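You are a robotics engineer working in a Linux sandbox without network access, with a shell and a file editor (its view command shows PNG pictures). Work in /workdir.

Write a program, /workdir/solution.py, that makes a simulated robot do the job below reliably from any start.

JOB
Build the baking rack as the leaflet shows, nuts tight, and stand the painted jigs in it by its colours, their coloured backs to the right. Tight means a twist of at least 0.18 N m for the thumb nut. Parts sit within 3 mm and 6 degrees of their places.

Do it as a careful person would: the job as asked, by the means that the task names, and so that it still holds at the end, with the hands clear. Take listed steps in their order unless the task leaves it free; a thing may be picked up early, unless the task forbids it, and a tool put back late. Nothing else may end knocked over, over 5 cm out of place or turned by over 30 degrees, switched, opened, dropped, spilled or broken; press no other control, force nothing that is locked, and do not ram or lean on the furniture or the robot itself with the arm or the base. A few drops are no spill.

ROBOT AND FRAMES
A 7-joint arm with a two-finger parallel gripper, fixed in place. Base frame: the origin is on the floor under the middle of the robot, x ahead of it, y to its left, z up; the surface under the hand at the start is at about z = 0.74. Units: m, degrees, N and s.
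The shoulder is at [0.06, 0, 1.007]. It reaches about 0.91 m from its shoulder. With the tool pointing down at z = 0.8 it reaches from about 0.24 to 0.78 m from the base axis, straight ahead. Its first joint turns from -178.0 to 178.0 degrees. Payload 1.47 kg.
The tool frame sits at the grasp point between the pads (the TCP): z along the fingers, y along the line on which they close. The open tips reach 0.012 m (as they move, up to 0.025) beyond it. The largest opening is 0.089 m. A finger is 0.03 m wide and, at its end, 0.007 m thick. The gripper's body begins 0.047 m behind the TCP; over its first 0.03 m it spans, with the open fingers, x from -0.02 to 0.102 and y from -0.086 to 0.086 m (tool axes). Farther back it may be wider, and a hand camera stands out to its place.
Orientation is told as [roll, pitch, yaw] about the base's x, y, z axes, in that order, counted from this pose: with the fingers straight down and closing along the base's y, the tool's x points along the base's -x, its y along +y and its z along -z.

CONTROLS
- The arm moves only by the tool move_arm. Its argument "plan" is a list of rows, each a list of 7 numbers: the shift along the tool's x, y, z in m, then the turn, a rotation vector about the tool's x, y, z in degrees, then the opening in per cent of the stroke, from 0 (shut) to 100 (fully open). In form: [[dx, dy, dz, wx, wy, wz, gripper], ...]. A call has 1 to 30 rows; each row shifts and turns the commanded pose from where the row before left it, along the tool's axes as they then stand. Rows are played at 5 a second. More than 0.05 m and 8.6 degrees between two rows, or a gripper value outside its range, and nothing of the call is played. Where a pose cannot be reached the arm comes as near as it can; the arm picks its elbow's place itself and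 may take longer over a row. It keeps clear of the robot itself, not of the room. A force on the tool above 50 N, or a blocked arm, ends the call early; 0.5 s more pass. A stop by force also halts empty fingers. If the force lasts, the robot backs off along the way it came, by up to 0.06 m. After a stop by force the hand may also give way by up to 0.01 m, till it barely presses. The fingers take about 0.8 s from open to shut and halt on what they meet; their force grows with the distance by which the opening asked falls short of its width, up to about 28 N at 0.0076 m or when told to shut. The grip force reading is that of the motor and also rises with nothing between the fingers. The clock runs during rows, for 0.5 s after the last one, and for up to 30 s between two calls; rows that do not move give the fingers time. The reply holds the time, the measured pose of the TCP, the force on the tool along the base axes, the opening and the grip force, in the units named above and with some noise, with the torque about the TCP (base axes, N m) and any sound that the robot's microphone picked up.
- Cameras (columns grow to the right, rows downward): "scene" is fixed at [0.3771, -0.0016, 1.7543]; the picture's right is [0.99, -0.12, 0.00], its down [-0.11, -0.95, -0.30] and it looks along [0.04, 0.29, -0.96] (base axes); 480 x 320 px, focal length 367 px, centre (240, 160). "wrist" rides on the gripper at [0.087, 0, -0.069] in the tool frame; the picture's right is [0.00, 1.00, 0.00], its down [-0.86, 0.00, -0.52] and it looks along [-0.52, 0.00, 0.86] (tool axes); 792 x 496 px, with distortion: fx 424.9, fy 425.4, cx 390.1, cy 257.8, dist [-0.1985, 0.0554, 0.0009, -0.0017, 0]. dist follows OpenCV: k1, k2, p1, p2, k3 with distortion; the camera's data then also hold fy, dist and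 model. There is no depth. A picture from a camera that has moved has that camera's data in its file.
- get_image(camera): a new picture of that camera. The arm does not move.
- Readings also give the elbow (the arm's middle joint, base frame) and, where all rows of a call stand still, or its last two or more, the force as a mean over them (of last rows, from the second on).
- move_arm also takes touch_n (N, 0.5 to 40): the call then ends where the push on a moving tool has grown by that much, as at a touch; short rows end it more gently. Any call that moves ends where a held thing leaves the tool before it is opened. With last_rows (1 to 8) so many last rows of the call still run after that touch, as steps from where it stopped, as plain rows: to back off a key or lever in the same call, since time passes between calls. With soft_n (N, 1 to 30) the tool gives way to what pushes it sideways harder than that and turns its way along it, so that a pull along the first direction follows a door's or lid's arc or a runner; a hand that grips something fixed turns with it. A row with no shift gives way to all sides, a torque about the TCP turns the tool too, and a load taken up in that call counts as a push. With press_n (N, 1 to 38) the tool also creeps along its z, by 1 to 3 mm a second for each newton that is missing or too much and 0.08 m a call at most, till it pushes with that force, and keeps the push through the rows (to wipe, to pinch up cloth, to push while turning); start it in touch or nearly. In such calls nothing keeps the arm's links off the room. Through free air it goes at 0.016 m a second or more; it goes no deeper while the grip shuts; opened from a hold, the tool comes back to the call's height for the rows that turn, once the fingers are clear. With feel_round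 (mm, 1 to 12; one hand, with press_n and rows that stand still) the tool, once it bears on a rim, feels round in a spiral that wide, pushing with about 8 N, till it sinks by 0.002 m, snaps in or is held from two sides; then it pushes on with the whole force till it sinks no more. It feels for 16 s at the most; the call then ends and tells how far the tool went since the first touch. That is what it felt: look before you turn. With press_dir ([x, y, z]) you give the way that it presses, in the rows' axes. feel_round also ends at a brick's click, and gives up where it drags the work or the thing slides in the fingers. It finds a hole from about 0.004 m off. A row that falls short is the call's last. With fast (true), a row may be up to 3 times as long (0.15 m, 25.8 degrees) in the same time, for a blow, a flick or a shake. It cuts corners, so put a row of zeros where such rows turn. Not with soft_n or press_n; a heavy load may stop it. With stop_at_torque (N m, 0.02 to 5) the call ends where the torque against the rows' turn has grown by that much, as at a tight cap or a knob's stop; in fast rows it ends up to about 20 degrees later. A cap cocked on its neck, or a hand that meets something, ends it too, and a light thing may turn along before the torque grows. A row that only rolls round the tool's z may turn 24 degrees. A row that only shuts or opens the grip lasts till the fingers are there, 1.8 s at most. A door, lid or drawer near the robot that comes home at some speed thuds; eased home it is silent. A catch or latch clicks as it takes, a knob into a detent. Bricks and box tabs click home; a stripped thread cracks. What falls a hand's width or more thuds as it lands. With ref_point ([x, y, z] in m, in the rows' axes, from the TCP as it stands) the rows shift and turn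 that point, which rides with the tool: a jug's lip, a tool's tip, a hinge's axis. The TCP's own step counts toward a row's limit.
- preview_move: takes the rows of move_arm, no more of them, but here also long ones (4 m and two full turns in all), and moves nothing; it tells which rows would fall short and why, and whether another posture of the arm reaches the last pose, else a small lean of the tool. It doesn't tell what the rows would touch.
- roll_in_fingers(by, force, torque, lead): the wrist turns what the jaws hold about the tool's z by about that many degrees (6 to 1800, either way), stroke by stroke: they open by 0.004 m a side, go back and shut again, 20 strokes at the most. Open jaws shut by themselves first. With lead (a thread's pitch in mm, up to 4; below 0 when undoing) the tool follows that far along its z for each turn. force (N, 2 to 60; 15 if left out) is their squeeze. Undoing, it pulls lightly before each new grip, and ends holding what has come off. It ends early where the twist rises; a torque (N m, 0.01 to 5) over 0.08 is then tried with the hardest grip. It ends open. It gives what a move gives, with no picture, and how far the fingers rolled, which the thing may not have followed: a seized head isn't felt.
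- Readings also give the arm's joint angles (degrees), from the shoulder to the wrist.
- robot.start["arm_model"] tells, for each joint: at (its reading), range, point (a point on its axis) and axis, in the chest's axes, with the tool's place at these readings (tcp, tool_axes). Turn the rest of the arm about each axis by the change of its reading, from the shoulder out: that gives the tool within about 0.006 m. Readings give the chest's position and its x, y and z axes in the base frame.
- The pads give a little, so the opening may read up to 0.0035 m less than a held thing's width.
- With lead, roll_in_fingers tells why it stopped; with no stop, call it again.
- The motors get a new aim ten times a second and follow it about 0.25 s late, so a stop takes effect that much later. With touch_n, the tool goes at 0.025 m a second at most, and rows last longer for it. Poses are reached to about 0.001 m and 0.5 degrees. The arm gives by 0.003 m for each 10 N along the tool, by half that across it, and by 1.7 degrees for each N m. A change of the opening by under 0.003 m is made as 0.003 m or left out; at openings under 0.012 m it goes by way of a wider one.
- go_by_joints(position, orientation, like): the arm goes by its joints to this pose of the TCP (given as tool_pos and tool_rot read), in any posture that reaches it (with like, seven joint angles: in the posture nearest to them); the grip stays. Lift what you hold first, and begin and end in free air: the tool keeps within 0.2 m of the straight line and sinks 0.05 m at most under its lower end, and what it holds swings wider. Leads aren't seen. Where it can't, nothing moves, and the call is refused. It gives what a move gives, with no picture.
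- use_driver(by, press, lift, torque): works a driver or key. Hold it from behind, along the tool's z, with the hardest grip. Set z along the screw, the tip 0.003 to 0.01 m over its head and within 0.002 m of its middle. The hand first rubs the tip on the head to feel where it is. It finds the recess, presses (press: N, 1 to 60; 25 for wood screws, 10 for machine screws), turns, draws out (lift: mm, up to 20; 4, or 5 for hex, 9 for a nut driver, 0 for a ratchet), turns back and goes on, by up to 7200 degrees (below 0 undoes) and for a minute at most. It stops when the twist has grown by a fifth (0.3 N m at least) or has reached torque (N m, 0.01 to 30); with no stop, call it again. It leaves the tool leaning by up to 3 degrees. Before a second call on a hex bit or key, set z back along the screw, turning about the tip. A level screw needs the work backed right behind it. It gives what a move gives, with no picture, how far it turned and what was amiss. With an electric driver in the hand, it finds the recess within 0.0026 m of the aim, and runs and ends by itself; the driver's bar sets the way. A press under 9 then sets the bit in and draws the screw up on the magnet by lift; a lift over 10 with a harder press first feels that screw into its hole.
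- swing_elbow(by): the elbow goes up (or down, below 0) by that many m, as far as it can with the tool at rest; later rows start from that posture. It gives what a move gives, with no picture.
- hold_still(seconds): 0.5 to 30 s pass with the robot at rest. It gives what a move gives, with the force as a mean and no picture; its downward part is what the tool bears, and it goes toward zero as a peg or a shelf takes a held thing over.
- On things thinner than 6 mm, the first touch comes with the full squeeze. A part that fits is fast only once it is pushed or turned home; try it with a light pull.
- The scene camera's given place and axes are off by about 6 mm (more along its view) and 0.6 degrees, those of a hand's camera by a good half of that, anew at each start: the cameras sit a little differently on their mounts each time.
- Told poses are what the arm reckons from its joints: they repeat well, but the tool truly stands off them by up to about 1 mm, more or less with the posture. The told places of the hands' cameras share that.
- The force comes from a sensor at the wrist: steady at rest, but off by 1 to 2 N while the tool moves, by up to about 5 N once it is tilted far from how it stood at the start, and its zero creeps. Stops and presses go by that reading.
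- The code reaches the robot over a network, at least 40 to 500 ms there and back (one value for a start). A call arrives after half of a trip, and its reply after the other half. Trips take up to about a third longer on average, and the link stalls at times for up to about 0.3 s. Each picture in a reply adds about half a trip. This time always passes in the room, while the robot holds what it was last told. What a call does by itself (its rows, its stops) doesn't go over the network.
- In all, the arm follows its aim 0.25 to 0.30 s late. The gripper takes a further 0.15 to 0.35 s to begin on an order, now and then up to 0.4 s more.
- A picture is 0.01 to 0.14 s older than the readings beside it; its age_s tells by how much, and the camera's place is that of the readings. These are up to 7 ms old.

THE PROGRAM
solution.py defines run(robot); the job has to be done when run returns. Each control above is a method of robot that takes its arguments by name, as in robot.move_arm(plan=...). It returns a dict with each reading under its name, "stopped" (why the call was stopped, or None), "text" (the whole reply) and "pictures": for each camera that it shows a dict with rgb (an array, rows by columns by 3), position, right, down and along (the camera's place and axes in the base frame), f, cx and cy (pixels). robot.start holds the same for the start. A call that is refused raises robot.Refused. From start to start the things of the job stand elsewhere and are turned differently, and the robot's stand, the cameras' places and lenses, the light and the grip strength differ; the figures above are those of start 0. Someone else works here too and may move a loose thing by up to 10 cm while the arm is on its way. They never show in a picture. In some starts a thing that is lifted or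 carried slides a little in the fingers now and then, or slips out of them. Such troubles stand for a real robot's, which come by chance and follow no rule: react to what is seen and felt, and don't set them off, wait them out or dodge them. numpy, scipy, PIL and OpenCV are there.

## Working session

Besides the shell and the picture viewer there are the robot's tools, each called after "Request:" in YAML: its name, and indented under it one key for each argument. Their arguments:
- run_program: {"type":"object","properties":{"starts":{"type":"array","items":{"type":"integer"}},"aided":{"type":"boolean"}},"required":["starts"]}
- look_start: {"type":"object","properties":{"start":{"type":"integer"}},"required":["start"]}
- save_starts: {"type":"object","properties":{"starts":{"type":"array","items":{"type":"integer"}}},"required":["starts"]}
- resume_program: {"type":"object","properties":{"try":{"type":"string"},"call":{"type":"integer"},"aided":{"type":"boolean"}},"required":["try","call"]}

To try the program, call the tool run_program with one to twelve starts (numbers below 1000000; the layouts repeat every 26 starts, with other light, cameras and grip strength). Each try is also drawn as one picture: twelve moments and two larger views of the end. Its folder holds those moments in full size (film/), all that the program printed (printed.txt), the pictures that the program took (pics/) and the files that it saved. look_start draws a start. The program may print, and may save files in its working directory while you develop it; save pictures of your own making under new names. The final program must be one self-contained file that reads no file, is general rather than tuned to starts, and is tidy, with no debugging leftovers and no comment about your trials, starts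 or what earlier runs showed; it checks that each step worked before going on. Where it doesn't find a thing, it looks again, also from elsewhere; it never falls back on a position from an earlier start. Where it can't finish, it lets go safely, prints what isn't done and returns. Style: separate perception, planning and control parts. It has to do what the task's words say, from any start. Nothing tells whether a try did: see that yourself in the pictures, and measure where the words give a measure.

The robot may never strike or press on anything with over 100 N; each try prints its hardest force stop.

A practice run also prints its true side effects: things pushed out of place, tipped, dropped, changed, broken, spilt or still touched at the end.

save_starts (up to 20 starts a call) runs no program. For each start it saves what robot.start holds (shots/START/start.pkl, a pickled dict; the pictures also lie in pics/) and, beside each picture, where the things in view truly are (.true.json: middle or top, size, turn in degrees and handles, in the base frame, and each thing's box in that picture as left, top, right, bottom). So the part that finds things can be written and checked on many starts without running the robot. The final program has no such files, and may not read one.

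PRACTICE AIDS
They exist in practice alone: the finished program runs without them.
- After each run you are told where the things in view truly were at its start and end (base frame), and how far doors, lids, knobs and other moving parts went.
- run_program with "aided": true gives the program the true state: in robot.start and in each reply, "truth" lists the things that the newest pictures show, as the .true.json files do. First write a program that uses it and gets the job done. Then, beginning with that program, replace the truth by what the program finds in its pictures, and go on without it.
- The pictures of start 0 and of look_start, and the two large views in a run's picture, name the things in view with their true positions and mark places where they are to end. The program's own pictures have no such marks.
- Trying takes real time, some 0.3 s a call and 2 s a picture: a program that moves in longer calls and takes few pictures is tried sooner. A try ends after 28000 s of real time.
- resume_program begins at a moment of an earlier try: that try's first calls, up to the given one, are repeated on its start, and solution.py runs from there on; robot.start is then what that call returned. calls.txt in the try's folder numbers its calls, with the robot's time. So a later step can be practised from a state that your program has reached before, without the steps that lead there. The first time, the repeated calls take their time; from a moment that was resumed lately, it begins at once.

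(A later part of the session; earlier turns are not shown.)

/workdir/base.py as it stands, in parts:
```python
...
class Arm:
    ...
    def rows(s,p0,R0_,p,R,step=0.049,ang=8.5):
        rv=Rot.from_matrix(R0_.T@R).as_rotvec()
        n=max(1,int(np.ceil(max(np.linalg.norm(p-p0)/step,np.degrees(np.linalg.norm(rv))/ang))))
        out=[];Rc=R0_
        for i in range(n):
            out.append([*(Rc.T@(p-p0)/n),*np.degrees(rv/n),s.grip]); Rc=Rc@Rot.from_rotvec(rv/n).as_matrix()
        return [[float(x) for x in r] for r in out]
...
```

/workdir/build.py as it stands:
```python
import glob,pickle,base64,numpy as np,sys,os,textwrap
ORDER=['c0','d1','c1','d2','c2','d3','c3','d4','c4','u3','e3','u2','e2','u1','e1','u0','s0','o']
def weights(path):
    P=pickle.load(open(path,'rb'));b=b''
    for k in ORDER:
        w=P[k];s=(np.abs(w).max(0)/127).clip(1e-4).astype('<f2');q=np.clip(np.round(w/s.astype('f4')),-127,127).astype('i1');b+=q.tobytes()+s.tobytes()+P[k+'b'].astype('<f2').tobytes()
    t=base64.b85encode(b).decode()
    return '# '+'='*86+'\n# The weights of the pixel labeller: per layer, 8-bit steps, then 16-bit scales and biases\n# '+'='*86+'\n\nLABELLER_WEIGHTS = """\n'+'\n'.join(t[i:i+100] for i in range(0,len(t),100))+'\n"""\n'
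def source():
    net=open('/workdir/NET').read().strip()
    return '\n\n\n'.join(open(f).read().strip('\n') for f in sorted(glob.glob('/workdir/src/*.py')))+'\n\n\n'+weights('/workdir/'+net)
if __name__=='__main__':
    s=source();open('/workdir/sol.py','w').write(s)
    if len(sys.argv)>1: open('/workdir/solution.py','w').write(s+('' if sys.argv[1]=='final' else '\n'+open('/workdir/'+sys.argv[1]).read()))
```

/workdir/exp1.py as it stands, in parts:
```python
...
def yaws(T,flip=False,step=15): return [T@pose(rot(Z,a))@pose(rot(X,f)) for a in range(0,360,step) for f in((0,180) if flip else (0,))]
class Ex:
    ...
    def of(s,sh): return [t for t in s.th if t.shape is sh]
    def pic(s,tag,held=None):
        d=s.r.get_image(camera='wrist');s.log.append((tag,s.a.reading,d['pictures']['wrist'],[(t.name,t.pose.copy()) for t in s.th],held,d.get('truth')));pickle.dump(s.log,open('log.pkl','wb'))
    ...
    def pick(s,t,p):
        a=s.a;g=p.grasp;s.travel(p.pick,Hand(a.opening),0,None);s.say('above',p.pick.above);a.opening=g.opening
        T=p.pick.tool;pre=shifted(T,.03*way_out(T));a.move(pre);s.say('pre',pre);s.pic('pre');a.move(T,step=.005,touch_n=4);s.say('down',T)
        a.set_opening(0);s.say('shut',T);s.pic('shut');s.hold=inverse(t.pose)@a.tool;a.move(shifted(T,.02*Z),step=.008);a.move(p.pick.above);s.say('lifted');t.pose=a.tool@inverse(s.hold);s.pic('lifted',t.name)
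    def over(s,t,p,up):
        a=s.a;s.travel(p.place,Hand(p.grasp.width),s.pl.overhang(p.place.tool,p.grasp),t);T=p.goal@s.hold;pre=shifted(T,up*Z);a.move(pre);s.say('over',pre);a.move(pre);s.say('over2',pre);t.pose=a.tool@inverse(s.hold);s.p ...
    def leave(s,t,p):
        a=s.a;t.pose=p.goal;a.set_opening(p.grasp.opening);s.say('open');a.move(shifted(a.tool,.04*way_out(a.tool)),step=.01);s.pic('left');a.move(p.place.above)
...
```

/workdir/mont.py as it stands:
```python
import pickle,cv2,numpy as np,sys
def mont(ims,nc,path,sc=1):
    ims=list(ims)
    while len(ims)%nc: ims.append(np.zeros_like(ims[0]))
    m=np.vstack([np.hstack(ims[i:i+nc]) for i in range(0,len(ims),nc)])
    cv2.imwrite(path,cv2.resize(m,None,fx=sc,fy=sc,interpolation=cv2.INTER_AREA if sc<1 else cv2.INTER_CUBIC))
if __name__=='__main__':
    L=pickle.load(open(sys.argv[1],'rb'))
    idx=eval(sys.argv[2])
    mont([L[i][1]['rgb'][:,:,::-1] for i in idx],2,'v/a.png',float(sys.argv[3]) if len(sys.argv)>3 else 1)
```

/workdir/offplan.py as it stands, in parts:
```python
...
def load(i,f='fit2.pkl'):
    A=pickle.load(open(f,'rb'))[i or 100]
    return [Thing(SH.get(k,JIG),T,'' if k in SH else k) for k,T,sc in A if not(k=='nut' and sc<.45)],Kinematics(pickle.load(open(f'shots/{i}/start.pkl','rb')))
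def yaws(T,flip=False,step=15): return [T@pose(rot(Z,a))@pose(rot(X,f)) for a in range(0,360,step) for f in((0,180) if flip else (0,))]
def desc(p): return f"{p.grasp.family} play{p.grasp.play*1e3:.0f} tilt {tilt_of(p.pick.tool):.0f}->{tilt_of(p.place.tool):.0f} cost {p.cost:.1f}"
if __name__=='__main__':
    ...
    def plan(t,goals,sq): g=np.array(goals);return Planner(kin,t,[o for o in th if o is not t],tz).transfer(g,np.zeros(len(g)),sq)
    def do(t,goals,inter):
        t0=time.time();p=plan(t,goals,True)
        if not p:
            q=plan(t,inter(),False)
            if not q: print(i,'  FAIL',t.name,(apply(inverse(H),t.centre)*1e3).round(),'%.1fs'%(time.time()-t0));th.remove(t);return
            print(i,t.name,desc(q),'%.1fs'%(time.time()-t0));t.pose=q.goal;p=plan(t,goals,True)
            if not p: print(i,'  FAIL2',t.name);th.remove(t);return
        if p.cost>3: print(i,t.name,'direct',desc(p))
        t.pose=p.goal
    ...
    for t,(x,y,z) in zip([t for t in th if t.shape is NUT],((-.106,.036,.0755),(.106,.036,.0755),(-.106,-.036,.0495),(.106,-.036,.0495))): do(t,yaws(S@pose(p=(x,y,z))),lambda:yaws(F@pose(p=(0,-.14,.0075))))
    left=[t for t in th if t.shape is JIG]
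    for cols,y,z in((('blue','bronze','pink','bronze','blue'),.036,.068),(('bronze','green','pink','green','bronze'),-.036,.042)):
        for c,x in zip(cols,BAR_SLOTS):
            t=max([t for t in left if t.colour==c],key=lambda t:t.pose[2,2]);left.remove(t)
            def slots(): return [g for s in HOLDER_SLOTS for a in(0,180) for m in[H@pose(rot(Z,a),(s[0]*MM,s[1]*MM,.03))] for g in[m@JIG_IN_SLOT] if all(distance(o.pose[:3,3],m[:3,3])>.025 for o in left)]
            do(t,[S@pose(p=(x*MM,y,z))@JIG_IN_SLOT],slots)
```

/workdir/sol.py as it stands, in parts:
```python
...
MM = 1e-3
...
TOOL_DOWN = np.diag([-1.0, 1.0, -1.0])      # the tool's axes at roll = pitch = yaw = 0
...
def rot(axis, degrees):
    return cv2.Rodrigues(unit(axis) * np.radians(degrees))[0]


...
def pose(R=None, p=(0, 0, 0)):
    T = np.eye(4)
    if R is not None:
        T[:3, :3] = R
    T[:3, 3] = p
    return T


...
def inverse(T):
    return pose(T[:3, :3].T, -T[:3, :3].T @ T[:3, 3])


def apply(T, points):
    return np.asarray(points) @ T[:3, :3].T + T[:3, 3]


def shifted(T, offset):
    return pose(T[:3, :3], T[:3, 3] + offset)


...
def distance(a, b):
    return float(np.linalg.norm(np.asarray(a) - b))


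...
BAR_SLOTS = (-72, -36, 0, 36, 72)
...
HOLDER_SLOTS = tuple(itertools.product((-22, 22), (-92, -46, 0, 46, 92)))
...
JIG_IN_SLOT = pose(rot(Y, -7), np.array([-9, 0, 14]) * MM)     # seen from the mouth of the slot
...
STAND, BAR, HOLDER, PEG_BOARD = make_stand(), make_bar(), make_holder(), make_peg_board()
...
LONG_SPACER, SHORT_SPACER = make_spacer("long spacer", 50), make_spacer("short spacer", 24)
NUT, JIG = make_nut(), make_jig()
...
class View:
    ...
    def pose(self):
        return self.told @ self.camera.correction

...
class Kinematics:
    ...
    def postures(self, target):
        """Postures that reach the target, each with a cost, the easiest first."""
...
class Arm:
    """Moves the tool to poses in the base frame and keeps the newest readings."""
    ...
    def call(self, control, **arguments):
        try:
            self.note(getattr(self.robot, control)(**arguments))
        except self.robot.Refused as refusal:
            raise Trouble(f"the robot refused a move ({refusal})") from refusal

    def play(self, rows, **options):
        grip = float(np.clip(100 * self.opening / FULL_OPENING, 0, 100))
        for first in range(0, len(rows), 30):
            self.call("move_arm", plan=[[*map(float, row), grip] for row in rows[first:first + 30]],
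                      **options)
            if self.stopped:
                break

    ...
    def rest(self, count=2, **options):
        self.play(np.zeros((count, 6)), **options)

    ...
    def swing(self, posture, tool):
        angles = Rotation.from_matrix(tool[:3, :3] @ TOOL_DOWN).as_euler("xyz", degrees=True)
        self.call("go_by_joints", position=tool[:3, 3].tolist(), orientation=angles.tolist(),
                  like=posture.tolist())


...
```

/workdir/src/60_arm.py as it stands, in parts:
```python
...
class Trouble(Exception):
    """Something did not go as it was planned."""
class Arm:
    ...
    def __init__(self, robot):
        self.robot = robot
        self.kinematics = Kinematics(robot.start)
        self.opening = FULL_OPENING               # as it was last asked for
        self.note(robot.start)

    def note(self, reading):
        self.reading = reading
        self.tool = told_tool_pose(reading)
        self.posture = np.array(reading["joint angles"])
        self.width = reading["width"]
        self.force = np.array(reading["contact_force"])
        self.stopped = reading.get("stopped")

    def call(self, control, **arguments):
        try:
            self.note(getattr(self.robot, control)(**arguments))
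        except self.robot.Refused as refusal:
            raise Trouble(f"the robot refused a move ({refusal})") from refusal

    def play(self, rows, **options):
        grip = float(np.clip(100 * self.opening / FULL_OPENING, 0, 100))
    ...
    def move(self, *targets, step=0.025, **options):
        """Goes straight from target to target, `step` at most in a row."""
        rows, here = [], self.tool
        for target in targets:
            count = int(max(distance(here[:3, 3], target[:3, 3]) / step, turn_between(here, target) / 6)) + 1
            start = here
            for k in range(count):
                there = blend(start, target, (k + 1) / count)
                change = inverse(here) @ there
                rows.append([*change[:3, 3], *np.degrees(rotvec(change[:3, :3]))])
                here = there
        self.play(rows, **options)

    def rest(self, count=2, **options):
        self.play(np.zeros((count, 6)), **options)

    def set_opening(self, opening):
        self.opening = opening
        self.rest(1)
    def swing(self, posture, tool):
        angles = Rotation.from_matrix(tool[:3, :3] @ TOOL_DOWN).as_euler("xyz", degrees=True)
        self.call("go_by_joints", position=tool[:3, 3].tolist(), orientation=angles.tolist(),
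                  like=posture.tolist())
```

View /workdir/runs/010_start0/film.png

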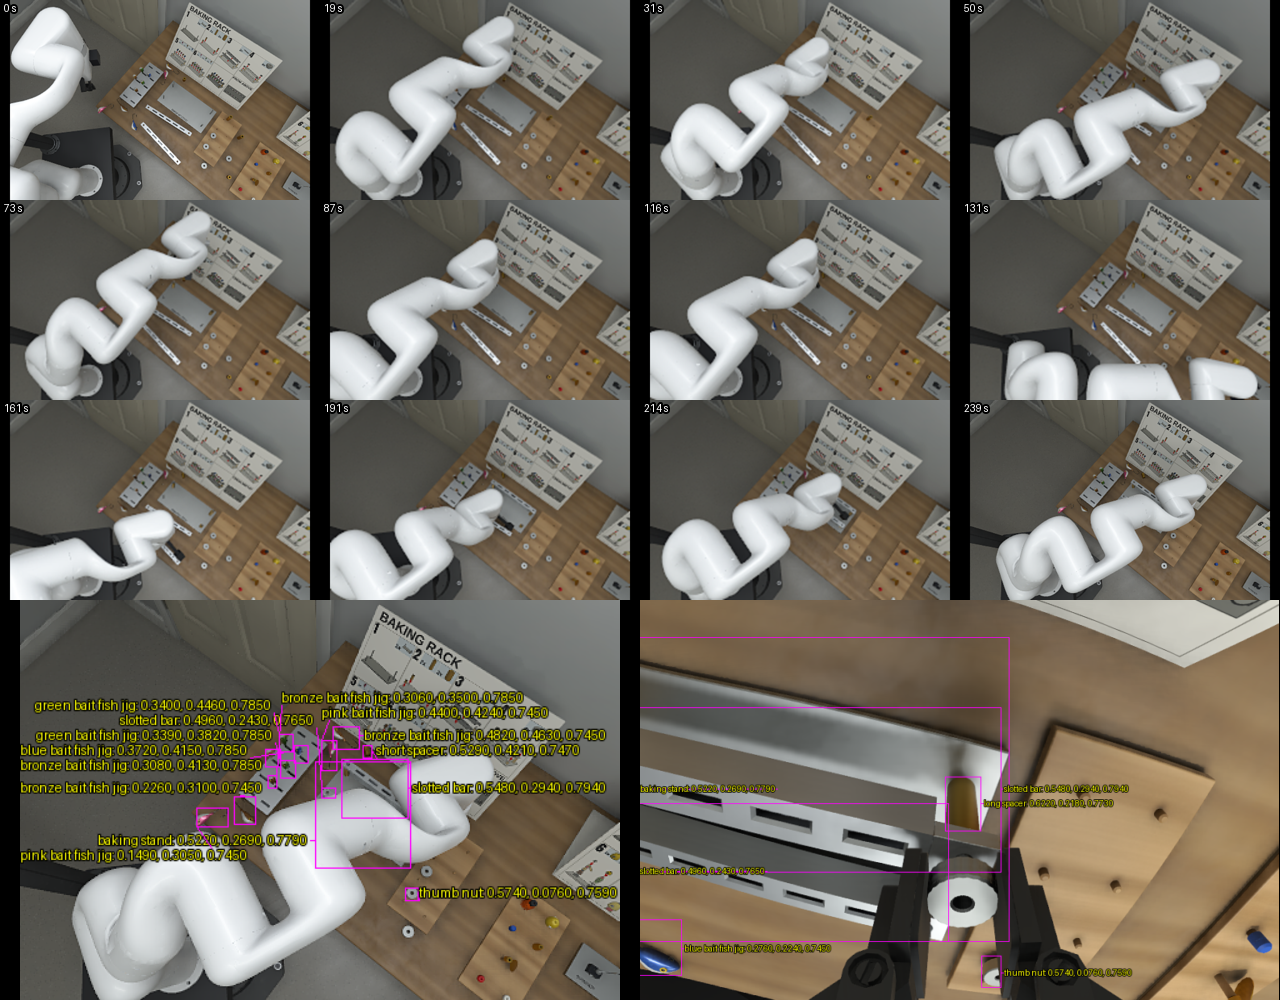

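```bash
cd /workdir && tail -3 runs/010_start0/calls.txt | cut -c1-300; cat > exp2.py <<'E'
def run(robot):
    a=Arm(robot);a.opening=0
    def say(tag): print(tag,'t%.0f'%a.reading['t'],(a.tool[:3,3]*1e3).round(1),a.reading['tool_rot'],'w%.1f'%(a.width*1e3),a.force,a.reading['wrist_torque'],'|',[l for l in a.reading['text'].split('\n') if l.split(':')[0] not in a.reading or l.startswith('stop')],{k:v for k,v in a.reading.items() if 'roll' in k})
    a.rest(3,press_n=5);say('press')
    a.rest(3,press_n=6,feel_round=3);say('feel')
    for k in range(4):
        a.call('roll_in_fingers',by=1080,force=15,torque=.3,lead=1.0);say('roll')
    d=robot.get_image(camera='wrist');print([(t['name'],t['centre']) for t in d['truth'] if 'nut' in t['name'] or 'stand' in t['name']])
E
python build.py exp2.py
```

```text
130 236.9 s move_arm
131 237.2 s get_image
132 239.2 s move_arm
```

Request:
resume_program:
  try: "010_start0"
  call: 132
  aided: true

```text
start 0: the program ran to its end; ended at 420 s after 7 calls; force stops 0; side effects: none; picture: runs/011_start0/film.png
truly, at the start (base frame, m): baking stand middle [0.522, 0.269, 0.779], turned -45.0 degrees; slotted bar middle [0.381, 0.115, 0.754], turned -54.0 degrees; short spacer middle [0.53, 0.399, 0.752], turned -160.0 degrees; short spacer middle [0.648, -0.059, 0.752], turned -6.0 degrees; slotted bar middle [0.429, 0.21, 0.754], turned -40.0 degrees; long spacer middle [0.729, 0.097, 0.765], turned -166.0 degrees; long spacer middle [0.695, 0.184, 0.777], turned -134.0 degrees; blue bait fish jig middle [0.372, 0.415, 0.784], turned -45.0 degrees; bronze bait fish jig middle [0.226, 0.31, 0.745], turned 32.0 degrees; pink bait fish jig middle [0.44, 0.424, 0.745], turned 166.0 degrees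; bronze bait fish jig middle [0.308, 0.413, 0.784], turned -45.0 degrees; blue bait fish jig middle [0.276, 0.224, 0.745], turned 2.0 degrees; bronze bait fish jig middle [0.482, 0.463, 0.745], turned 38.0 degrees; green bait fish jig middle [0.339, 0.382, 0.784], turned -45.0 degrees; pink bait fish jig middle [0.149, 0.305, 0.745], turned -65.0 degrees; green bait fish jig middle [0.34, 0.446, 0.784], turned -45.0 degrees
truly, at the end (base frame, m): baking stand middle [0.521, 0.267, 0.779], turned -46.0 degrees; slotted bar middle [0.548, 0.292, 0.794], turned -46.0 degrees; short spacer middle [0.529, 0.421, 0.747], turned -172.0 degrees; slotted bar middle [0.495, 0.242, 0.765], turned -46.0 degrees; long spacer middle [0.474, 0.369, 0.773], turned -123.0 degrees; long spacer middle [0.62, 0.215, 0.773], turned -90.0 degrees; blue bait fish jig middle [0.372, 0.415, 0.785], turned -45.0 degrees; bronze bait fish jig middle [0.226, 0.31, 0.745], turned 32.0 degrees; pink bait fish jig middle [0.44, 0.424, 0.745], turned 166.0 degrees; bronze bait fish jig middle [0.308, 0.413, 0.785], turned -45.0 degrees; bronze bait fish jig middle [0.482, 0.463, 0.745], turned 38.0 degrees; green bait fish jig middle [0.339, 0.382, 0.785], turned -45.0 degrees; green bait fish jig middle [0.34, 0.446, 0.785], turned -45.0 degrees; bronze bait fish jig middle [0.306, 0.35, 0.785], turned -45.0 degrees; thumb nut middle [0.574, 0.076, 0.759], turned -90.0 degrees; thumb nut middle [0.554, -0.001, 0.747], turned 23.0 degrees
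press t241 [622.  218.3 842.5] [-0.1, -0.3, -120.3] w23.5 [-4.  -1.4  4.5] [0.02, 0.09, 0.01] | [] {}
feel t258 [620.1 215.9 842. ] [0.4, 0.4, -121.4] w23.5 [3.9 3.7 5.1] [0.16, 0.18, -0.02] | [] {}
roll t320 [620.5 215.7 838.4] [0.4, -0.1, 58.9] w35.7 [ 0.5 -0.2  0.5] [0.02, 0.07, 0.01] | [] {'fingers rolled': 1080.0}
roll t382 [620.  215.1 836.9] [0.4, 0.0, 18.3] w36.0 [0.6 0.1 0.4] [-0.01, 0.09, 0.01] | [] {'fingers rolled': 940.0}
roll t408 [620.1 214.7 835.3] [0.6, -0.3, 68.7] w35.7 [0.4 0.2 0.5] [-0.03, 0.05, 0.01] | ['stopped: the twist at the wrist rose to the torque asked for'] {'fingers rolled': 147.0}
roll t420 [620.2 215.  835.1] [0.3, -0.2, 65.6] w35.7 [0.7 0.1 0.5] [-0.02, 0.11, 0.0] | ['stopped: the twist at the wrist rose to the torque asked for'] {'fingers rolled': 1.0}
[('baking stand', [0.521, 0.267, 0.779])]
```

```bash
cd /workdir && cat runs/011_start0/calls.txt | tail -8; ls runs/011_start0 runs/011_start0/film; python - <<'E'
import pickle,cv2,numpy as np
L=pickle.load(open('runs/010_start0/log.pkl','rb'))
print([(i,l[0],l[4]) for i,l in enumerate(L)])
from mont import mont
mont([L[i][2]['rgb'][:,:,::-1] for i in (2,3,4,22,23,33)],2,'v/a.png',.9)
E
```

```text
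132 239.2 s move_arm
133 240.7 s move_arm
134 257.7 s move_arm
135 320.1 s roll_in_fingers
136 382.0 s roll_in_fingers
137 407.5 s roll_in_fingers
138 419.9 s roll_in_fingers
139 420.2 s get_image
runs/011_start0:
calls.txt
film
film.png
pics
printed.txt
solution.py

runs/011_start0/film:
00_0s.png
01_19s.png
02_39s.png
03_59s.png
04_78s.png
05_110s.png
06_131s.png
07_161s.png
08_191s.png
09_226s.png
10_320s.png
11_420s.png
[(0, 'pre', None), (1, 'shut', None), (2, 'lifted', 'long spacer'), (3, 'over', 'long spacer'), (4, 'left', None), (5, 'pre', None), (6, 'shut', None), (7, 'lifted', 'long spacer'), (8, 'over', 'long spacer'), (9, 'left', None), (10, 'pre', None), (11, 'shut', None), (12, 'lifted', 'short spacer'), (13, 'over', 'short spacer'), (14, 'left', None), (15, 'pre', None), (16, 'shut', None), (17, 'lifted', 'short spacer'), (18, 'over', 'short spacer'), (19, 'left', None), (20, 'pre', None), (21, 'shut', None), (22, 'lifted', 'bar'), (23, 'over', 'bar'), (24, 'left', None), (25, 'pre', None), (26, 'shut', None), (27, 'lifted', 'bar'), (28, 'over', 'bar'), (29, 'left', None), (30, 'pre', None), (31, 'shut', None), (32, 'lifted', 'nut'), (33, 'over', 'nut')]
```

View /workdir/v/a.png

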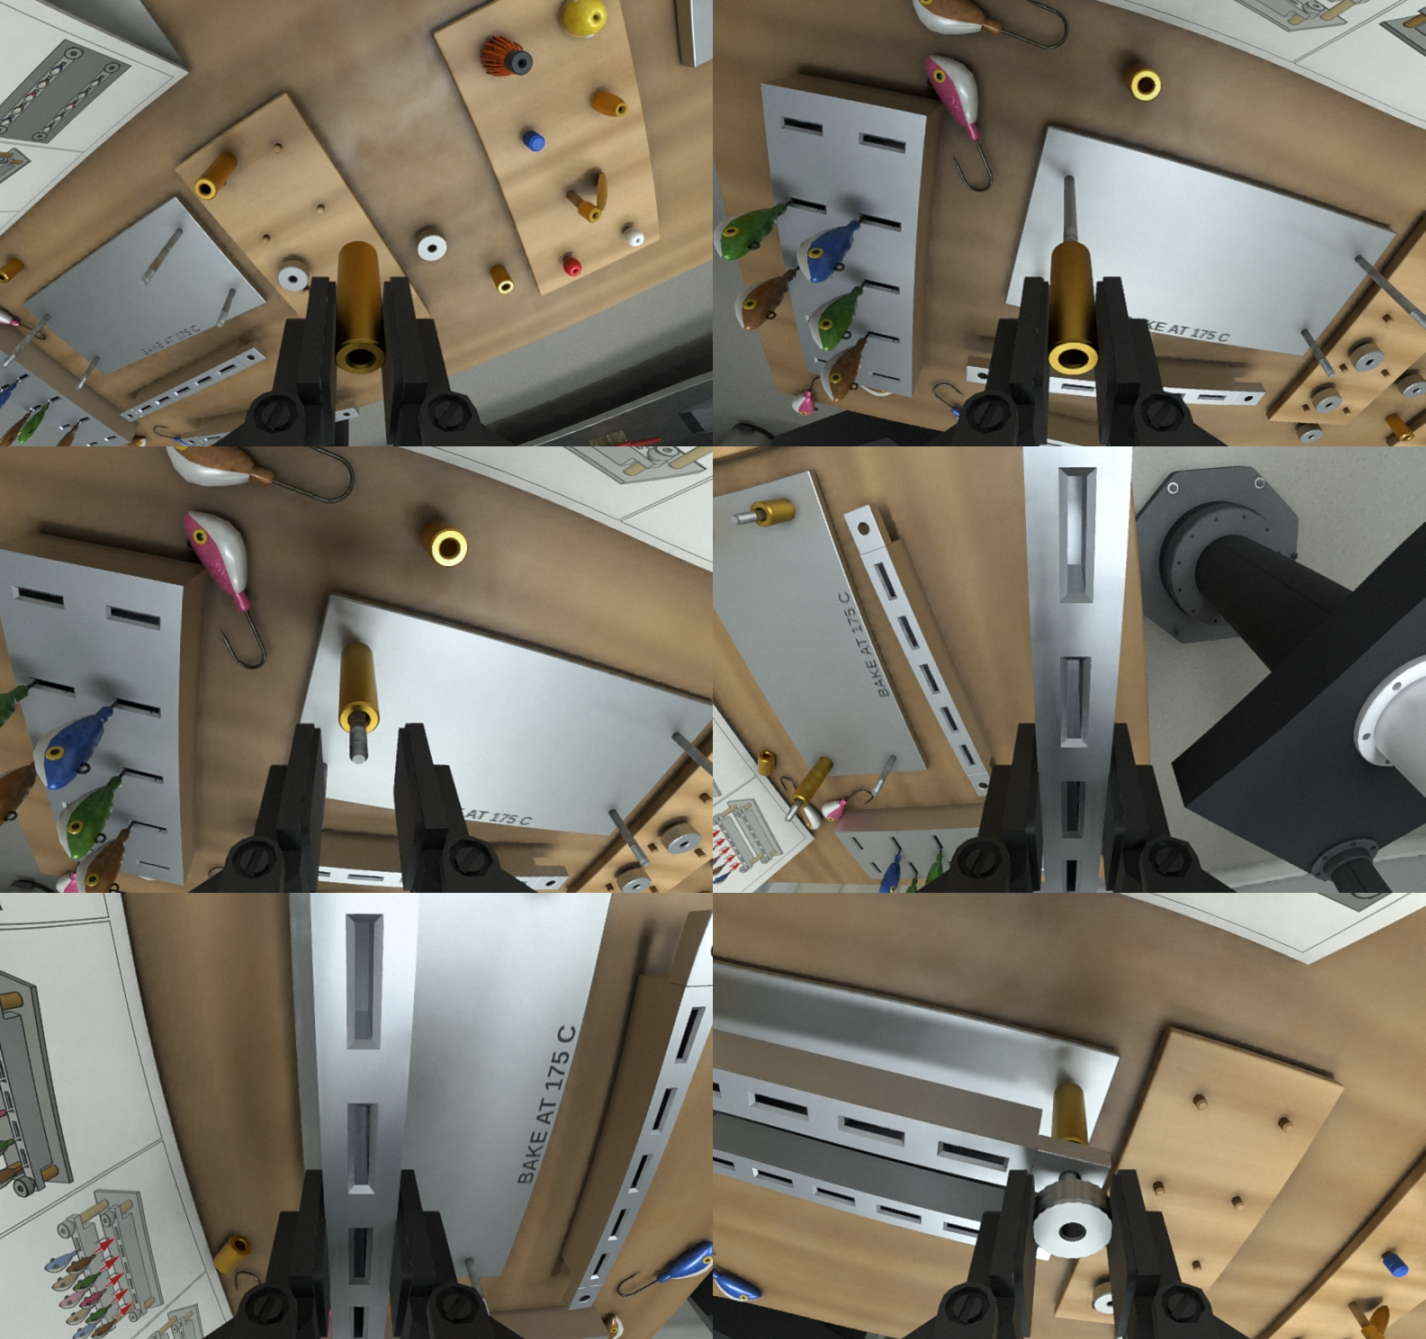

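```bash
cd /workdir
cat > exp2.py <<'E'
def run(robot):
    a=Arm(robot)
    T=pose(rot(Z,30.2)@TOOL_DOWN,(.45,.2,.95));a.swing(a.kinematics.postures(T)[0][1],T)
    def say(tag): print(tag,(a.tool[:3,3]*1e3).round(1),a.reading['tool_rot'],a.posture)
    say('start');a.rest(3);say('rest')
    for k in range(8): a.play([[.0003,0,0,0,0,0]]);say('x')
    for k in range(5): a.play([[-.0003,0,0,0,0,0]]);say('-x')
    for k in range(6): a.play([[0,0,0,0,0,.15]]);say('rz')
    for k in range(6): a.play([[0,0,0,0,0,-.15]]);say('-rz')
    for k in range(4): a.play([[0,0,0,0,.15,0]]);say('ry')
    for k in range(6): a.play([[0,0,.005,0,0,0]]*2);say('z')
E
python build.py exp2.py
```

```text
(no output)
```

Request:
run_program:
  starts: [1]
  aided: true

```text
start 1: the program ran to its end; ended at 40 s after 37 calls; force stops 0; side effects: none; picture: runs/012_start1/film.png
truly, at the start (base frame, m): baking stand middle [0.535, 0.382, 0.779], turned -48.0 degrees; slotted bar middle [0.368, 0.198, 0.754], turned -62.0 degrees; short spacer middle [0.74, 0.178, 0.752], turned -114.0 degrees; short spacer middle [0.697, 0.096, 0.752], turned -117.0 degrees; slotted bar middle [0.416, 0.25, 0.754], turned -46.0 degrees; long spacer middle [0.718, 0.119, 0.765], turned -52.0 degrees; long spacer middle [0.469, 0.06, 0.765], turned -98.0 degrees; blue bait fish jig middle [0.372, 0.486, 0.784], turned -45.0 degrees; bronze bait fish jig middle [0.22, 0.4, 0.745], turned 33.0 degrees; pink bait fish jig middle [0.404, 0.518, 0.784], turned -45.0 degrees; bronze bait fish jig middle [0.308, 0.484, 0.784], turned -45.0 degrees; blue bait fish jig middle [0.237, 0.304, 0.745], turned 67.0 degrees; bronze bait fish jig middle [0.354, 0.625, 0.743], turned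 85.0 degrees; green bait fish jig middle [0.425, 0.322, 0.745], turned -170.0 degrees; pink bait fish jig middle [0.187, 0.366, 0.745], turned 120.0 degrees; green bait fish jig middle [0.34, 0.517, 0.784], turned -45.0 degrees
truly, at the end (base frame, m): baking stand middle [0.535, 0.382, 0.779], turned -48.0 degrees; slotted bar middle [0.368, 0.198, 0.754], turned -62.0 degrees; short spacer middle [0.74, 0.178, 0.752], turned -114.0 degrees; short spacer middle [0.697, 0.096, 0.752], turned -117.0 degrees; slotted bar middle [0.416, 0.25, 0.754], turned -46.0 degrees; long spacer middle [0.718, 0.119, 0.765], turned -52.0 degrees; long spacer middle [0.469, 0.06, 0.765], turned -98.0 degrees; blue bait fish jig middle [0.372, 0.486, 0.784], turned -45.0 degrees; bronze bait fish jig middle [0.22, 0.4, 0.745], turned 33.0 degrees; pink bait fish jig middle [0.404, 0.518, 0.784], turned -45.0 degrees; bronze bait fish jig middle [0.308, 0.484, 0.784], turned -45.0 degrees; blue bait fish jig middle [0.237, 0.304, 0.745], turned 67.0 degrees; bronze bait fish jig middle [0.354, 0.625, 0.743], turned 85.0 degrees; green bait fish jig middle [0.425, 0.322, 0.745], turned -170.0 degrees; pink bait fish jig middle [0.187, 0.366, 0.745], turned 120.0 degrees; green bait fish jig middle [0.34, 0.517, 0.784], turned -45.0 degrees
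 -9.8  57.1 125.5   9.7  60.1 169.4]
x [448.1 198.7 950. ] [0.2, -0.2, 30.1] [-32.3 -10.1  56.9 125.7   9.9  60.1 169.1]
x [448.1 198.7 950. ] [0.2, -0.1, 30.1] [-32.3 -10.1  56.9 125.7   9.9  60.1 169.1]
-x [448.1 198.7 950. ] [0.2, -0.1, 30.1] [-32.3 -10.1  56.9 125.7   9.9  60.1 169.1]
-x [448.1 198.7 950. ] [0.2, -0.1, 30.1] [-32.3 -10.1  56.9 125.7   9.9  60.1 169.1]
-x [448.6 199.3 949.9] [0.2, -0.1, 30.1] [-32.4  -9.8  57.1 125.5   9.7  60.1 169.4]
-x [448.5 199.3 949.9] [0.2, -0.1, 30.1] [-32.3  -9.8  57.1 125.5   9.7  60.1 169.4]
-x [448.5 199.3 949.9] [0.2, -0.1, 30.1] [-32.3  -9.8  57.1 125.5   9.7  60.1 169.4]
rz [448.5 199.3 949.9] [0.2, -0.1, 30.1] [-32.3  -9.8  57.1 125.5   9.7  60.1 169.4]
rz [448.5 199.3 949.9] [0.2, -0.1, 30.1] [-32.3  -9.8  57.1 125.5   9.7  60.1 169.4]
rz [449.3 198.9 949.9] [0.2, -0.1, 29.6] [-32.5  -9.6  57.1 125.4   9.5  60.1 169.9]
rz [449.3 199.  950. ] [0.2, -0.1, 29.6] [-32.5  -9.6  57.1 125.4   9.5  60.1 169.9]
rz [449.3 199.  950. ] [0.2, -0.1, 29.6] [-32.5  -9.6  57.1 125.4   9.5  60.1 169.9]
rz [449.3 199.  950. ] [0.2, -0.1, 29.6] [-32.5  -9.6  57.1 125.4   9.5  60.1 169.9]
-rz [449.3 199.  950. ] [0.2, -0.1, 29.6] [-32.5  -9.6  57.1 125.4   9.5  60.1 169.9]
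-rz [449.3 199.  950. ] [0.2, -0.1, 29.6] [-32.5  -9.6  57.1 125.4   9.5  60.1 169.9]
-rz [449.3 199.  950. ] [0.2, -0.1, 29.6] [-32.5  -9.6  57.1 125.4   9.5  60.1 169.9]
-rz [449.3 199.  950. ] [0.2, -0.1, 29.6] [-32.5  -9.6  57.1 125.4   9.5  60.1 169.9]
-rz [449.3 199.  950. ] [0.2, -0.1, 30.1] [-32.4  -9.6  57.1 125.4   9.5  60.1 169.4]
-rz [449.3 199.  950. ] [0.2, -0.1, 30.1] [-32.4  -9.6  57.1 125.4   9.5  60.1 169.4]
ry [449.5 199.  950. ] [-0.1, 0.3, 30.1] [-32.6  -9.1  57.5 125.    8.7  60.5 170.1]
ry [449.3 199.1 950. ] [-0.1, 0.3, 30.1] [-32.6  -9.1  57.5 125.    8.7  60.5 170.1]
ry [449.3 199.1 950. ] [-0.1, 0.3, 30.1] [-32.6  -9.1  57.5 125.    8.7  60.5 170.1]
ry [449.3 199.1 950. ] [-0.1, 0.3, 30.1] [-32.6  -9.1  57.5 125.    8.7  60.5 170.1]
z [448.6 199.4 940.2] [-0.1, 0.3, 30.1] [-32.7  -8.2  58.  126.2   8.   58.7 170.8]
z [448.6 199.2 929.7] [-0.1, 0.3, 30.1] [-32.8  -6.9  58.6 127.2   6.9  56.9 171.7]
z [449.  199.6 920. ] [-0.1, 0.3, 30.1] [-33.   -5.5  59.1 128.1   5.6  55.2 172.7]
z [448.6 199.4 910.1] [-0.1, 0.3, 30.1] [-33.   -4.   59.6 129.    4.2  53.4 173.8]
z [448.8 199.5 900.4] [-0.1, 0.3, 30.1] [-33.1  -2.3  59.9 129.8   2.5  51.7 175.2]
z [448.5 199.3 889.9] [-0.1, 0.4, 30.2] [-53.6  -1.6  80.6 130.7   2.   50.  175.5]
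```

```bash
cd /workdir && cat runs/012_start1/printed.txt | head -40; cat train0.log
```

```text
start [449.8 200.2 949.9] [0.2, -0.1, 30.1] [-32.5  -9.3  57.3 125.2   9.3  60.1 169.7]
rest [449.9 200.1 950. ] [0.2, -0.1, 30.1] [-32.5  -9.3  57.3 125.2   9.3  60.1 169.7]
x [449.9 200.1 950. ] [0.2, -0.1, 30.1] [-32.5  -9.3  57.3 125.2   9.3  60.1 169.7]
x [449.9 200.1 950. ] [0.2, -0.1, 30.1] [-32.5  -9.3  57.3 125.2   9.3  60.1 169.7]
x [449.4 198.9 950.4] [0.2, -0.2, 30.1] [-32.5  -9.6  57.1 125.4   9.5  60.1 169.4]
x [448.4 199.7 950.2] [0.2, -0.2, 30.1] [-32.3  -9.8  57.1 125.5   9.7  60.1 169.4]
x [448.5 199.6 950.1] [0.2, -0.1, 30.1] [-32.4  -9.8  57.1 125.5   9.7  60.1 169.4]
x [448.5 199.6 950.1] [0.2, -0.1, 30.1] [-32.4  -9.8  57.1 125.5   9.7  60.1 169.4]
x [448.1 198.7 950. ] [0.2, -0.2, 30.1] [-32.3 -10.1  56.9 125.7   9.9  60.1 169.1]
x [448.1 198.7 950. ] [0.2, -0.1, 30.1] [-32.3 -10.1  56.9 125.7   9.9  60.1 169.1]
-x [448.1 198.7 950. ] [0.2, -0.1, 30.1] [-32.3 -10.1  56.9 125.7   9.9  60.1 169.1]
-x [448.1 198.7 950. ] [0.2, -0.1, 30.1] [-32.3 -10.1  56.9 125.7   9.9  60.1 169.1]
-x [448.6 199.3 949.9] [0.2, -0.1, 30.1] [-32.4  -9.8  57.1 125.5   9.7  60.1 169.4]
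-x [448.5 199.3 949.9] [0.2, -0.1, 30.1] [-32.3  -9.8  57.1 125.5   9.7  60.1 169.4]
-x [448.5 199.3 949.9] [0.2, -0.1, 30.1] [-32.3  -9.8  57.1 125.5   9.7  60.1 169.4]
rz [448.5 199.3 949.9] [0.2, -0.1, 30.1] [-32.3  -9.8  57.1 125.5   9.7  60.1 169.4]
rz [448.5 199.3 949.9] [0.2, -0.1, 30.1] [-32.3  -9.8  57.1 125.5   9.7  60.1 169.4]
rz [449.3 198.9 949.9] [0.2, -0.1, 29.6] [-32.5  -9.6  57.1 125.4   9.5  60.1 169.9]
rz [449.3 199.  950. ] [0.2, -0.1, 29.6] [-32.5  -9.6  57.1 125.4   9.5  60.1 169.9]
rz [449.3 199.  950. ] [0.2, -0.1, 29.6] [-32.5  -9.6  57.1 125.4   9.5  60.1 169.9]
rz [449.3 199.  950. ] [0.2, -0.1, 29.6] [-32.5  -9.6  57.1 125.4   9.5  60.1 169.9]
-rz [449.3 199.  950. ] [0.2, -0.1, 29.6] [-32.5  -9.6  57.1 125.4   9.5  60.1 169.9]
-rz [449.3 199.  950. ] [0.2, -0.1, 29.6] [-32.5  -9.6  57.1 125.4   9.5  60.1 169.9]
-rz [449.3 199.  950. ] [0.2, -0.1, 29.6] [-32.5  -9.6  57.1 125.4   9.5  60.1 169.9]
-rz [449.3 199.  950. ] [0.2, -0.1, 29.6] [-32.5  -9.6  57.1 125.4   9.5  60.1 169.9]
-rz [449.3 199.  950. ] [0.2, -0.1, 30.1] [-32.4  -9.6  57.1 125.4   9.5  60.1 169.4]
-rz [449.3 199.  950. ] [0.2, -0.1, 30.1] [-32.4  -9.6  57.1 125.4   9.5  60.1 169.4]
ry [449.5 199.  950. ] [-0.1, 0.3, 30.1] [-32.6  -9.1  57.5 125.    8.7  60.5 170.1]
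ry [449.3 199.1 950. ] [-0.1, 0.3, 30.1] [-32.6  -9.1  57.5 125.    8.7  60.5 170.1]
ry [449.3 199.1 950. ] [-0.1, 0.3, 30.1] [-32.6  -9.1  57.5 125.    8.7  60.5 170.1]
ry [449.3 199.1 950. ] [-0.1, 0.3, 30.1] [-32.6  -9.1  57.5 125.    8.7  60.5 170.1]
z [448.6 199.4 940.2] [-0.1, 0.3, 30.1] [-32.7  -8.2  58.  126.2   8.   58.7 170.8]
z [448.6 199.2 929.7] [-0.1, 0.3, 30.1] [-32.8  -6.9  58.6 127.2   6.9  56.9 171.7]
z [449.  199.6 920. ] [-0.1, 0.3, 30.1] [-33.   -5.5  59.1 128.1   5.6  55.2 172.7]
z [448.6 199.4 910.1] [-0.1, 0.3, 30.1] [-33.   -4.   59.6 129.    4.2  53.4 173.8]
z [448.8 199.5 900.4] [-0.1, 0.3, 30.1] [-33.1  -2.3  59.9 129.8   2.5  51.7 175.2]
z [448.5 199.3 889.9] [-0.1, 0.4, 30.2] [-53.6  -1.6  80.6 130.7   2.   50.  175.5]
48014
1017 0.05 1.5855 1.23
2043 0.1 1.1153 3.04
2952 0.15 1.0273 3.69
3863 0.2 0.9717 2.89
4807 0.25 0.9432 1.65
5663 0.3 0.8823 1.34
6537 0.35 0.8909 1.45
7385 0.4 0.8784 1.2
8271 0.45 0.8503 2.49
9114 0.5 0.8335 1.47
9999 0.55 0.8078 0.98
10879 0.6 0.7984 1.82
11793 0.65 0.7787 1.49
12715 0.7 0.7545 1.23
13622 0.75 0.7152 2.08
14688 0.8 0.7002 1.89
```

```bash
cd /workdir
python - <<'E'
s=open('/workdir/src/60_arm.py').read()
s=s.replace('''        self.note(robot.start)

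''','''        self.note(robot.start)
        self.aim = self.tool                      # the commanded pose, from which rows go on

''',1)
s=s.replace('''            raise Trouble(f"the robot refused a move ({refusal})") from refusal
''','''            raise Trouble(f"the robot refused a move ({refusal})") from refusal
        self.aim = self.tool
''')
s=s.replace("rows, here = [], self.tool","rows, here = [], self.aim")
s=s.replace('''        self.play(rows, **options)

    def rest(self, count=2, **options):
        self.play(np.zeros((count, 6)), **options)
''','''        self.play(rows, **options)
        if not self.stopped and not {"press_n", "soft_n"} & set(options):
            self.aim = here

    def rest(self, count=2, **options):
        self.move(*[self.aim] * count, **options)
''')
s=s.replace('''                  like=posture.tolist())
''','''                  like=posture.tolist())
        if not self.stopped:
            self.aim = tool
''')
open('/workdir/src/60_arm.py','w').write(s)
s=open('/workdir/offplan.py').read()
a=s.index("    left=[t for t in th if t.shape is JIG]")
s=s[:a]+'''    left=[t for t in th if t.shape is JIG]
    mouths=[S@pose(p=(x*MM,y,z)) for x in BAR_SLOTS for y,z in((.036,.068),(-.036,.042))]+[H@pose(p=(s[0]*MM,s[1]*MM,.03)) for s in HOLDER_SLOTS]
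    for cols,y,z in((('blue','bronze','pink','bronze','blue'),.036,.068),(('bronze','green','pink','green','bronze'),-.036,.042)):
        for c,x in list(zip(cols,BAR_SLOTS))[::-1]:
            t=max([t for t in left if t.colour==c],key=lambda t:t.pose[2,2]);left.remove(t)
            def slots(): return [m@pose(rot(Z,a))@JIG_IN_SLOT for m in mouths for a in(0,180) if all(distance(o.pose[:3,3],m[:3,3])>.022 for o in th if o.shape is JIG)]
            do(t,[S@pose(p=(x*MM,y,z))@JIG_IN_SLOT],slots)
'''
s=s.replace("t0=time.time();p=plan(t,goals,True)","t0=time.time();sq=t.shape in(NUT,BAR);p=plan(t,goals,sq)").replace("t.pose=q.goal;p=plan(t,goals,True)","t.pose=q.goal;p=plan(t,goals,sq)").replace("if p.cost>3:","if p.cost>2:")
s=s.replace("def desc(p): return f\"{p.grasp.family}","def desc(p): return f\"{p.grasp.family[0][0]} {p.grasp.family[1:]}")
open('/workdir/offplan.py','w').write(s)
E
python build.py; time python offplan.py 0 1 2 3 4 5
```

```text
0   FAIL pink jig [ 48. 123.   6.] 0.5s
0 blue jig edges (60, 11.6, 3.3) play9 tilt 30->60 cost 4.2 7.0s
0   FAIL bronze jig [ 35. 156.   6.] 0.4s
0 pink jig direct edges (-30, -11.6, 3.3) play9 tilt 61->30 cost 4.9
0 bronze jig edges (75, 9, 3.5) play5 tilt 16->75 cost 7.4 2.6s
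1 nut 2.7 (-15, 11.6, 3.3) play9 tilt 9->15 cost 2.2 5.0s
1 blue jig edges (60, 11.6, 3.3) play9 tilt 29->60 cost 3.1 2.6s
1   FAIL bronze jig [-77. 143.   5.] 0.4s
1 pink jig edges (75, 10.5, 4.3) play9 tilt 15->75 cost 4.4 4.8s
1 green jig edges (75, 9, 3.5) play9 tilt 14->75 cost 5.3 5.9s
1   FAIL bronze jig [ -56. -121.    7.] 0.0s
2   FAIL short spacer [378. 131.   7.] 6.0s
2 pink jig edges (60, 11.6, 3.3) play9 tilt 29->60 cost 3.5 4.3s
2 blue jig edges (60, 11.6, 3.3) play9 tilt 29->60 cost 3.8 4.0s
2   FAIL pink jig [72. 91.  6.] 0.6s
2   FAIL green jig [-64.  75.   5.] 0.1s
2   FAIL bronze jig [ 10. 131.   6.] 0.3s
3 nut 2.7 (45, -9, 5.5) play9 tilt 12->45 cost 2.3 1.9s
3 nut 2.7 (-15, 9, 5.5) play9 tilt 7->15 cost 1.1 1.0s
3 pink jig edges (90, 10.5, 4.3) play5 tilt 1->90 cost 8.9 0.8s
3 bronze jig direct edges (75, 10.5, 4.3) play9 tilt 13->75 cost 5.0
3 blue jig direct edges (90, 0, 4) play9 tilt 1->90 cost 9.9
3 bronze jig direct edges (-30, -11.6, 3.3) play9 tilt 59->30 cost 5.2
3 pink jig direct edges (-30, -11.6, 3.3) play9 tilt 60->30 cost 5.7
3   FAIL bronze jig [-73. 111.   5.] 0.7s
4 nut 2.7 (45, -9, 5.5) play9 tilt 7->45 cost 2.7 3.6s
4   FAIL pink jig [ -63. -100.    9.] 0.5s
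4 blue jig edges (60, 11.6, 3.3) play9 tilt 30->60 cost 4.1 7.4s
4 bronze jig edges (90, -10.5, 4.3) play9 tilt 5->90 cost 7.4 2.3s
4   FAIL pink jig [ 15. 156.   6.] 0.6s
4   FAIL bronze jig [-46. 204.   6.] 0.4s
5 nut 2.7 (-30, 10.5, 4.3) play9 tilt 19->30 cost 2.2 3.7s
5   FAIL nut [487.  -2.   9.] 1.0s
5 pink jig edges (90, -10.5, 4.3) play9 tilt 1->90 cost 7.5 3.2s
5 bronze jig edges (60, 11.6, 3.3) play9 tilt 30->60 cost 3.3 3.0s
5 blue jig edges (90, -9, 3.5) play9 tilt 1->90 cost 8.8 1.7s
5 bronze jig direct edges (-30, -11.6, 3.3) play9 tilt 60->30 cost 5.3
5   FAIL pink jig [63. 87.  6.] 0.9s
5   FAIL green jig [-58.   6.   6.] 0.3s
5 bronze jig edges (90, -11.6, 3.3) play9 tilt 1->90 cost 10.7 1.8s
real	3m48.979s
user	3m46.853s
sys	0m0.224s
```

```bash
cd /workdir && python - <<'E'
s=open('exp1.py').read()
s=s[:s.index('def run(robot)')]
open('exlib.py','w').write(s)
open('exp3.py','w').write(s+'''
def run(robot):
    s=Ex(robot);a=s.a;S=s.S;H=s.of(HOLDER)[0].pose;say=s.say;s.say=lambda *k:None
    for sh,y,L,top in((LONG_SPACER,.036,.05,.07),(SHORT_SPACER,-.036,.024,.044)):
        for t,x in zip(s.of(sh),(-.106,.106)):
            p=s.plan(t,yaws(S@pose(p=(x,y,.008+L/2)),True));s.pick(t,p);T=s.over(t,p,top+.004)
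            a.move(shifted(T,(top-.008)*Z),step=.002,touch_n=6);say('in',shifted(T,top*Z))
            if a.stopped:
                a.rest(3,press_n=4,feel_round=3,press_dir=list(-a.tool[2,:3]));say('feel',shifted(T,top*Z))
            a.move(shifted(a.tool,(T[2,3]-a.tool[2,3]-.002)*Z),step=.005,touch_n=6);say('home',T);s.leave(t,p)
    for t,y,z,top in zip(s.of(BAR),(.036,-.036),(.04,.014),(.02,.02)):
        p=s.plan(t,yaws(S@pose(p=(0,y,z)),step=180),True);s.pick(t,p);T=s.over(t,p,top+.004)
        a.move(shifted(T,(top-.008)*Z),step=.002,touch_n=8);say('in',shifted(T,top*Z))
        if a.stopped:
            a.rest(3,press_n=4,feel_round=2);say('feel',shifted(T,top*Z))
        a.move(shifted(a.tool,(T[2,3]-a.tool[2,3]-.002)*Z),step=.005,touch_n=8);say('home',T);s.leave(t,p)
    s.say=say;print('JIGS')
    mouths=[S@pose(p=(x*MM,y,z)) for x in BAR_SLOTS for y,z in((.036,.068),(-.036,.042))]
    def slots(): return [m@pose(rot(Z,a))@JIG_IN_SLOT for m in mouths for a in(0,180) if all(distance(o.pose[:3,3],m[:3,3])>.022 for o in s.of(JIG))]
    J=sorted(s.of(JIG),key=lambda t:t.pose[2,2])
    for t in [t for t in J if t.pose[2,2]<.5]+J[-2:]:
        p=s.plan(t,slots())
        if not p: continue
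        s.say=lambda tag,T=None:tag in('down','shut','lifted','over2') and say(tag,T)
        s.pick(t,p);T=s.over(t,p,.03)
        a.move(shifted(T,-.002*Z),step=.003,touch_n=3);say('in',T);t.pose=a.tool@inverse(s.hold);s.pic('in',t.name);s.leave(t,p)
    print([(np.array(apply(inverse(S),t['centre']))*1e3).round() for t in s.log[-1][5] if 'jig' in t['name']])
''')
E
python build.py exp3.py; cat train0.log | tail -3
```

```text
14688 0.8 0.7002 1.89
15933 0.85 0.6573 3.09
16868 0.9 0.6578 4.78
```

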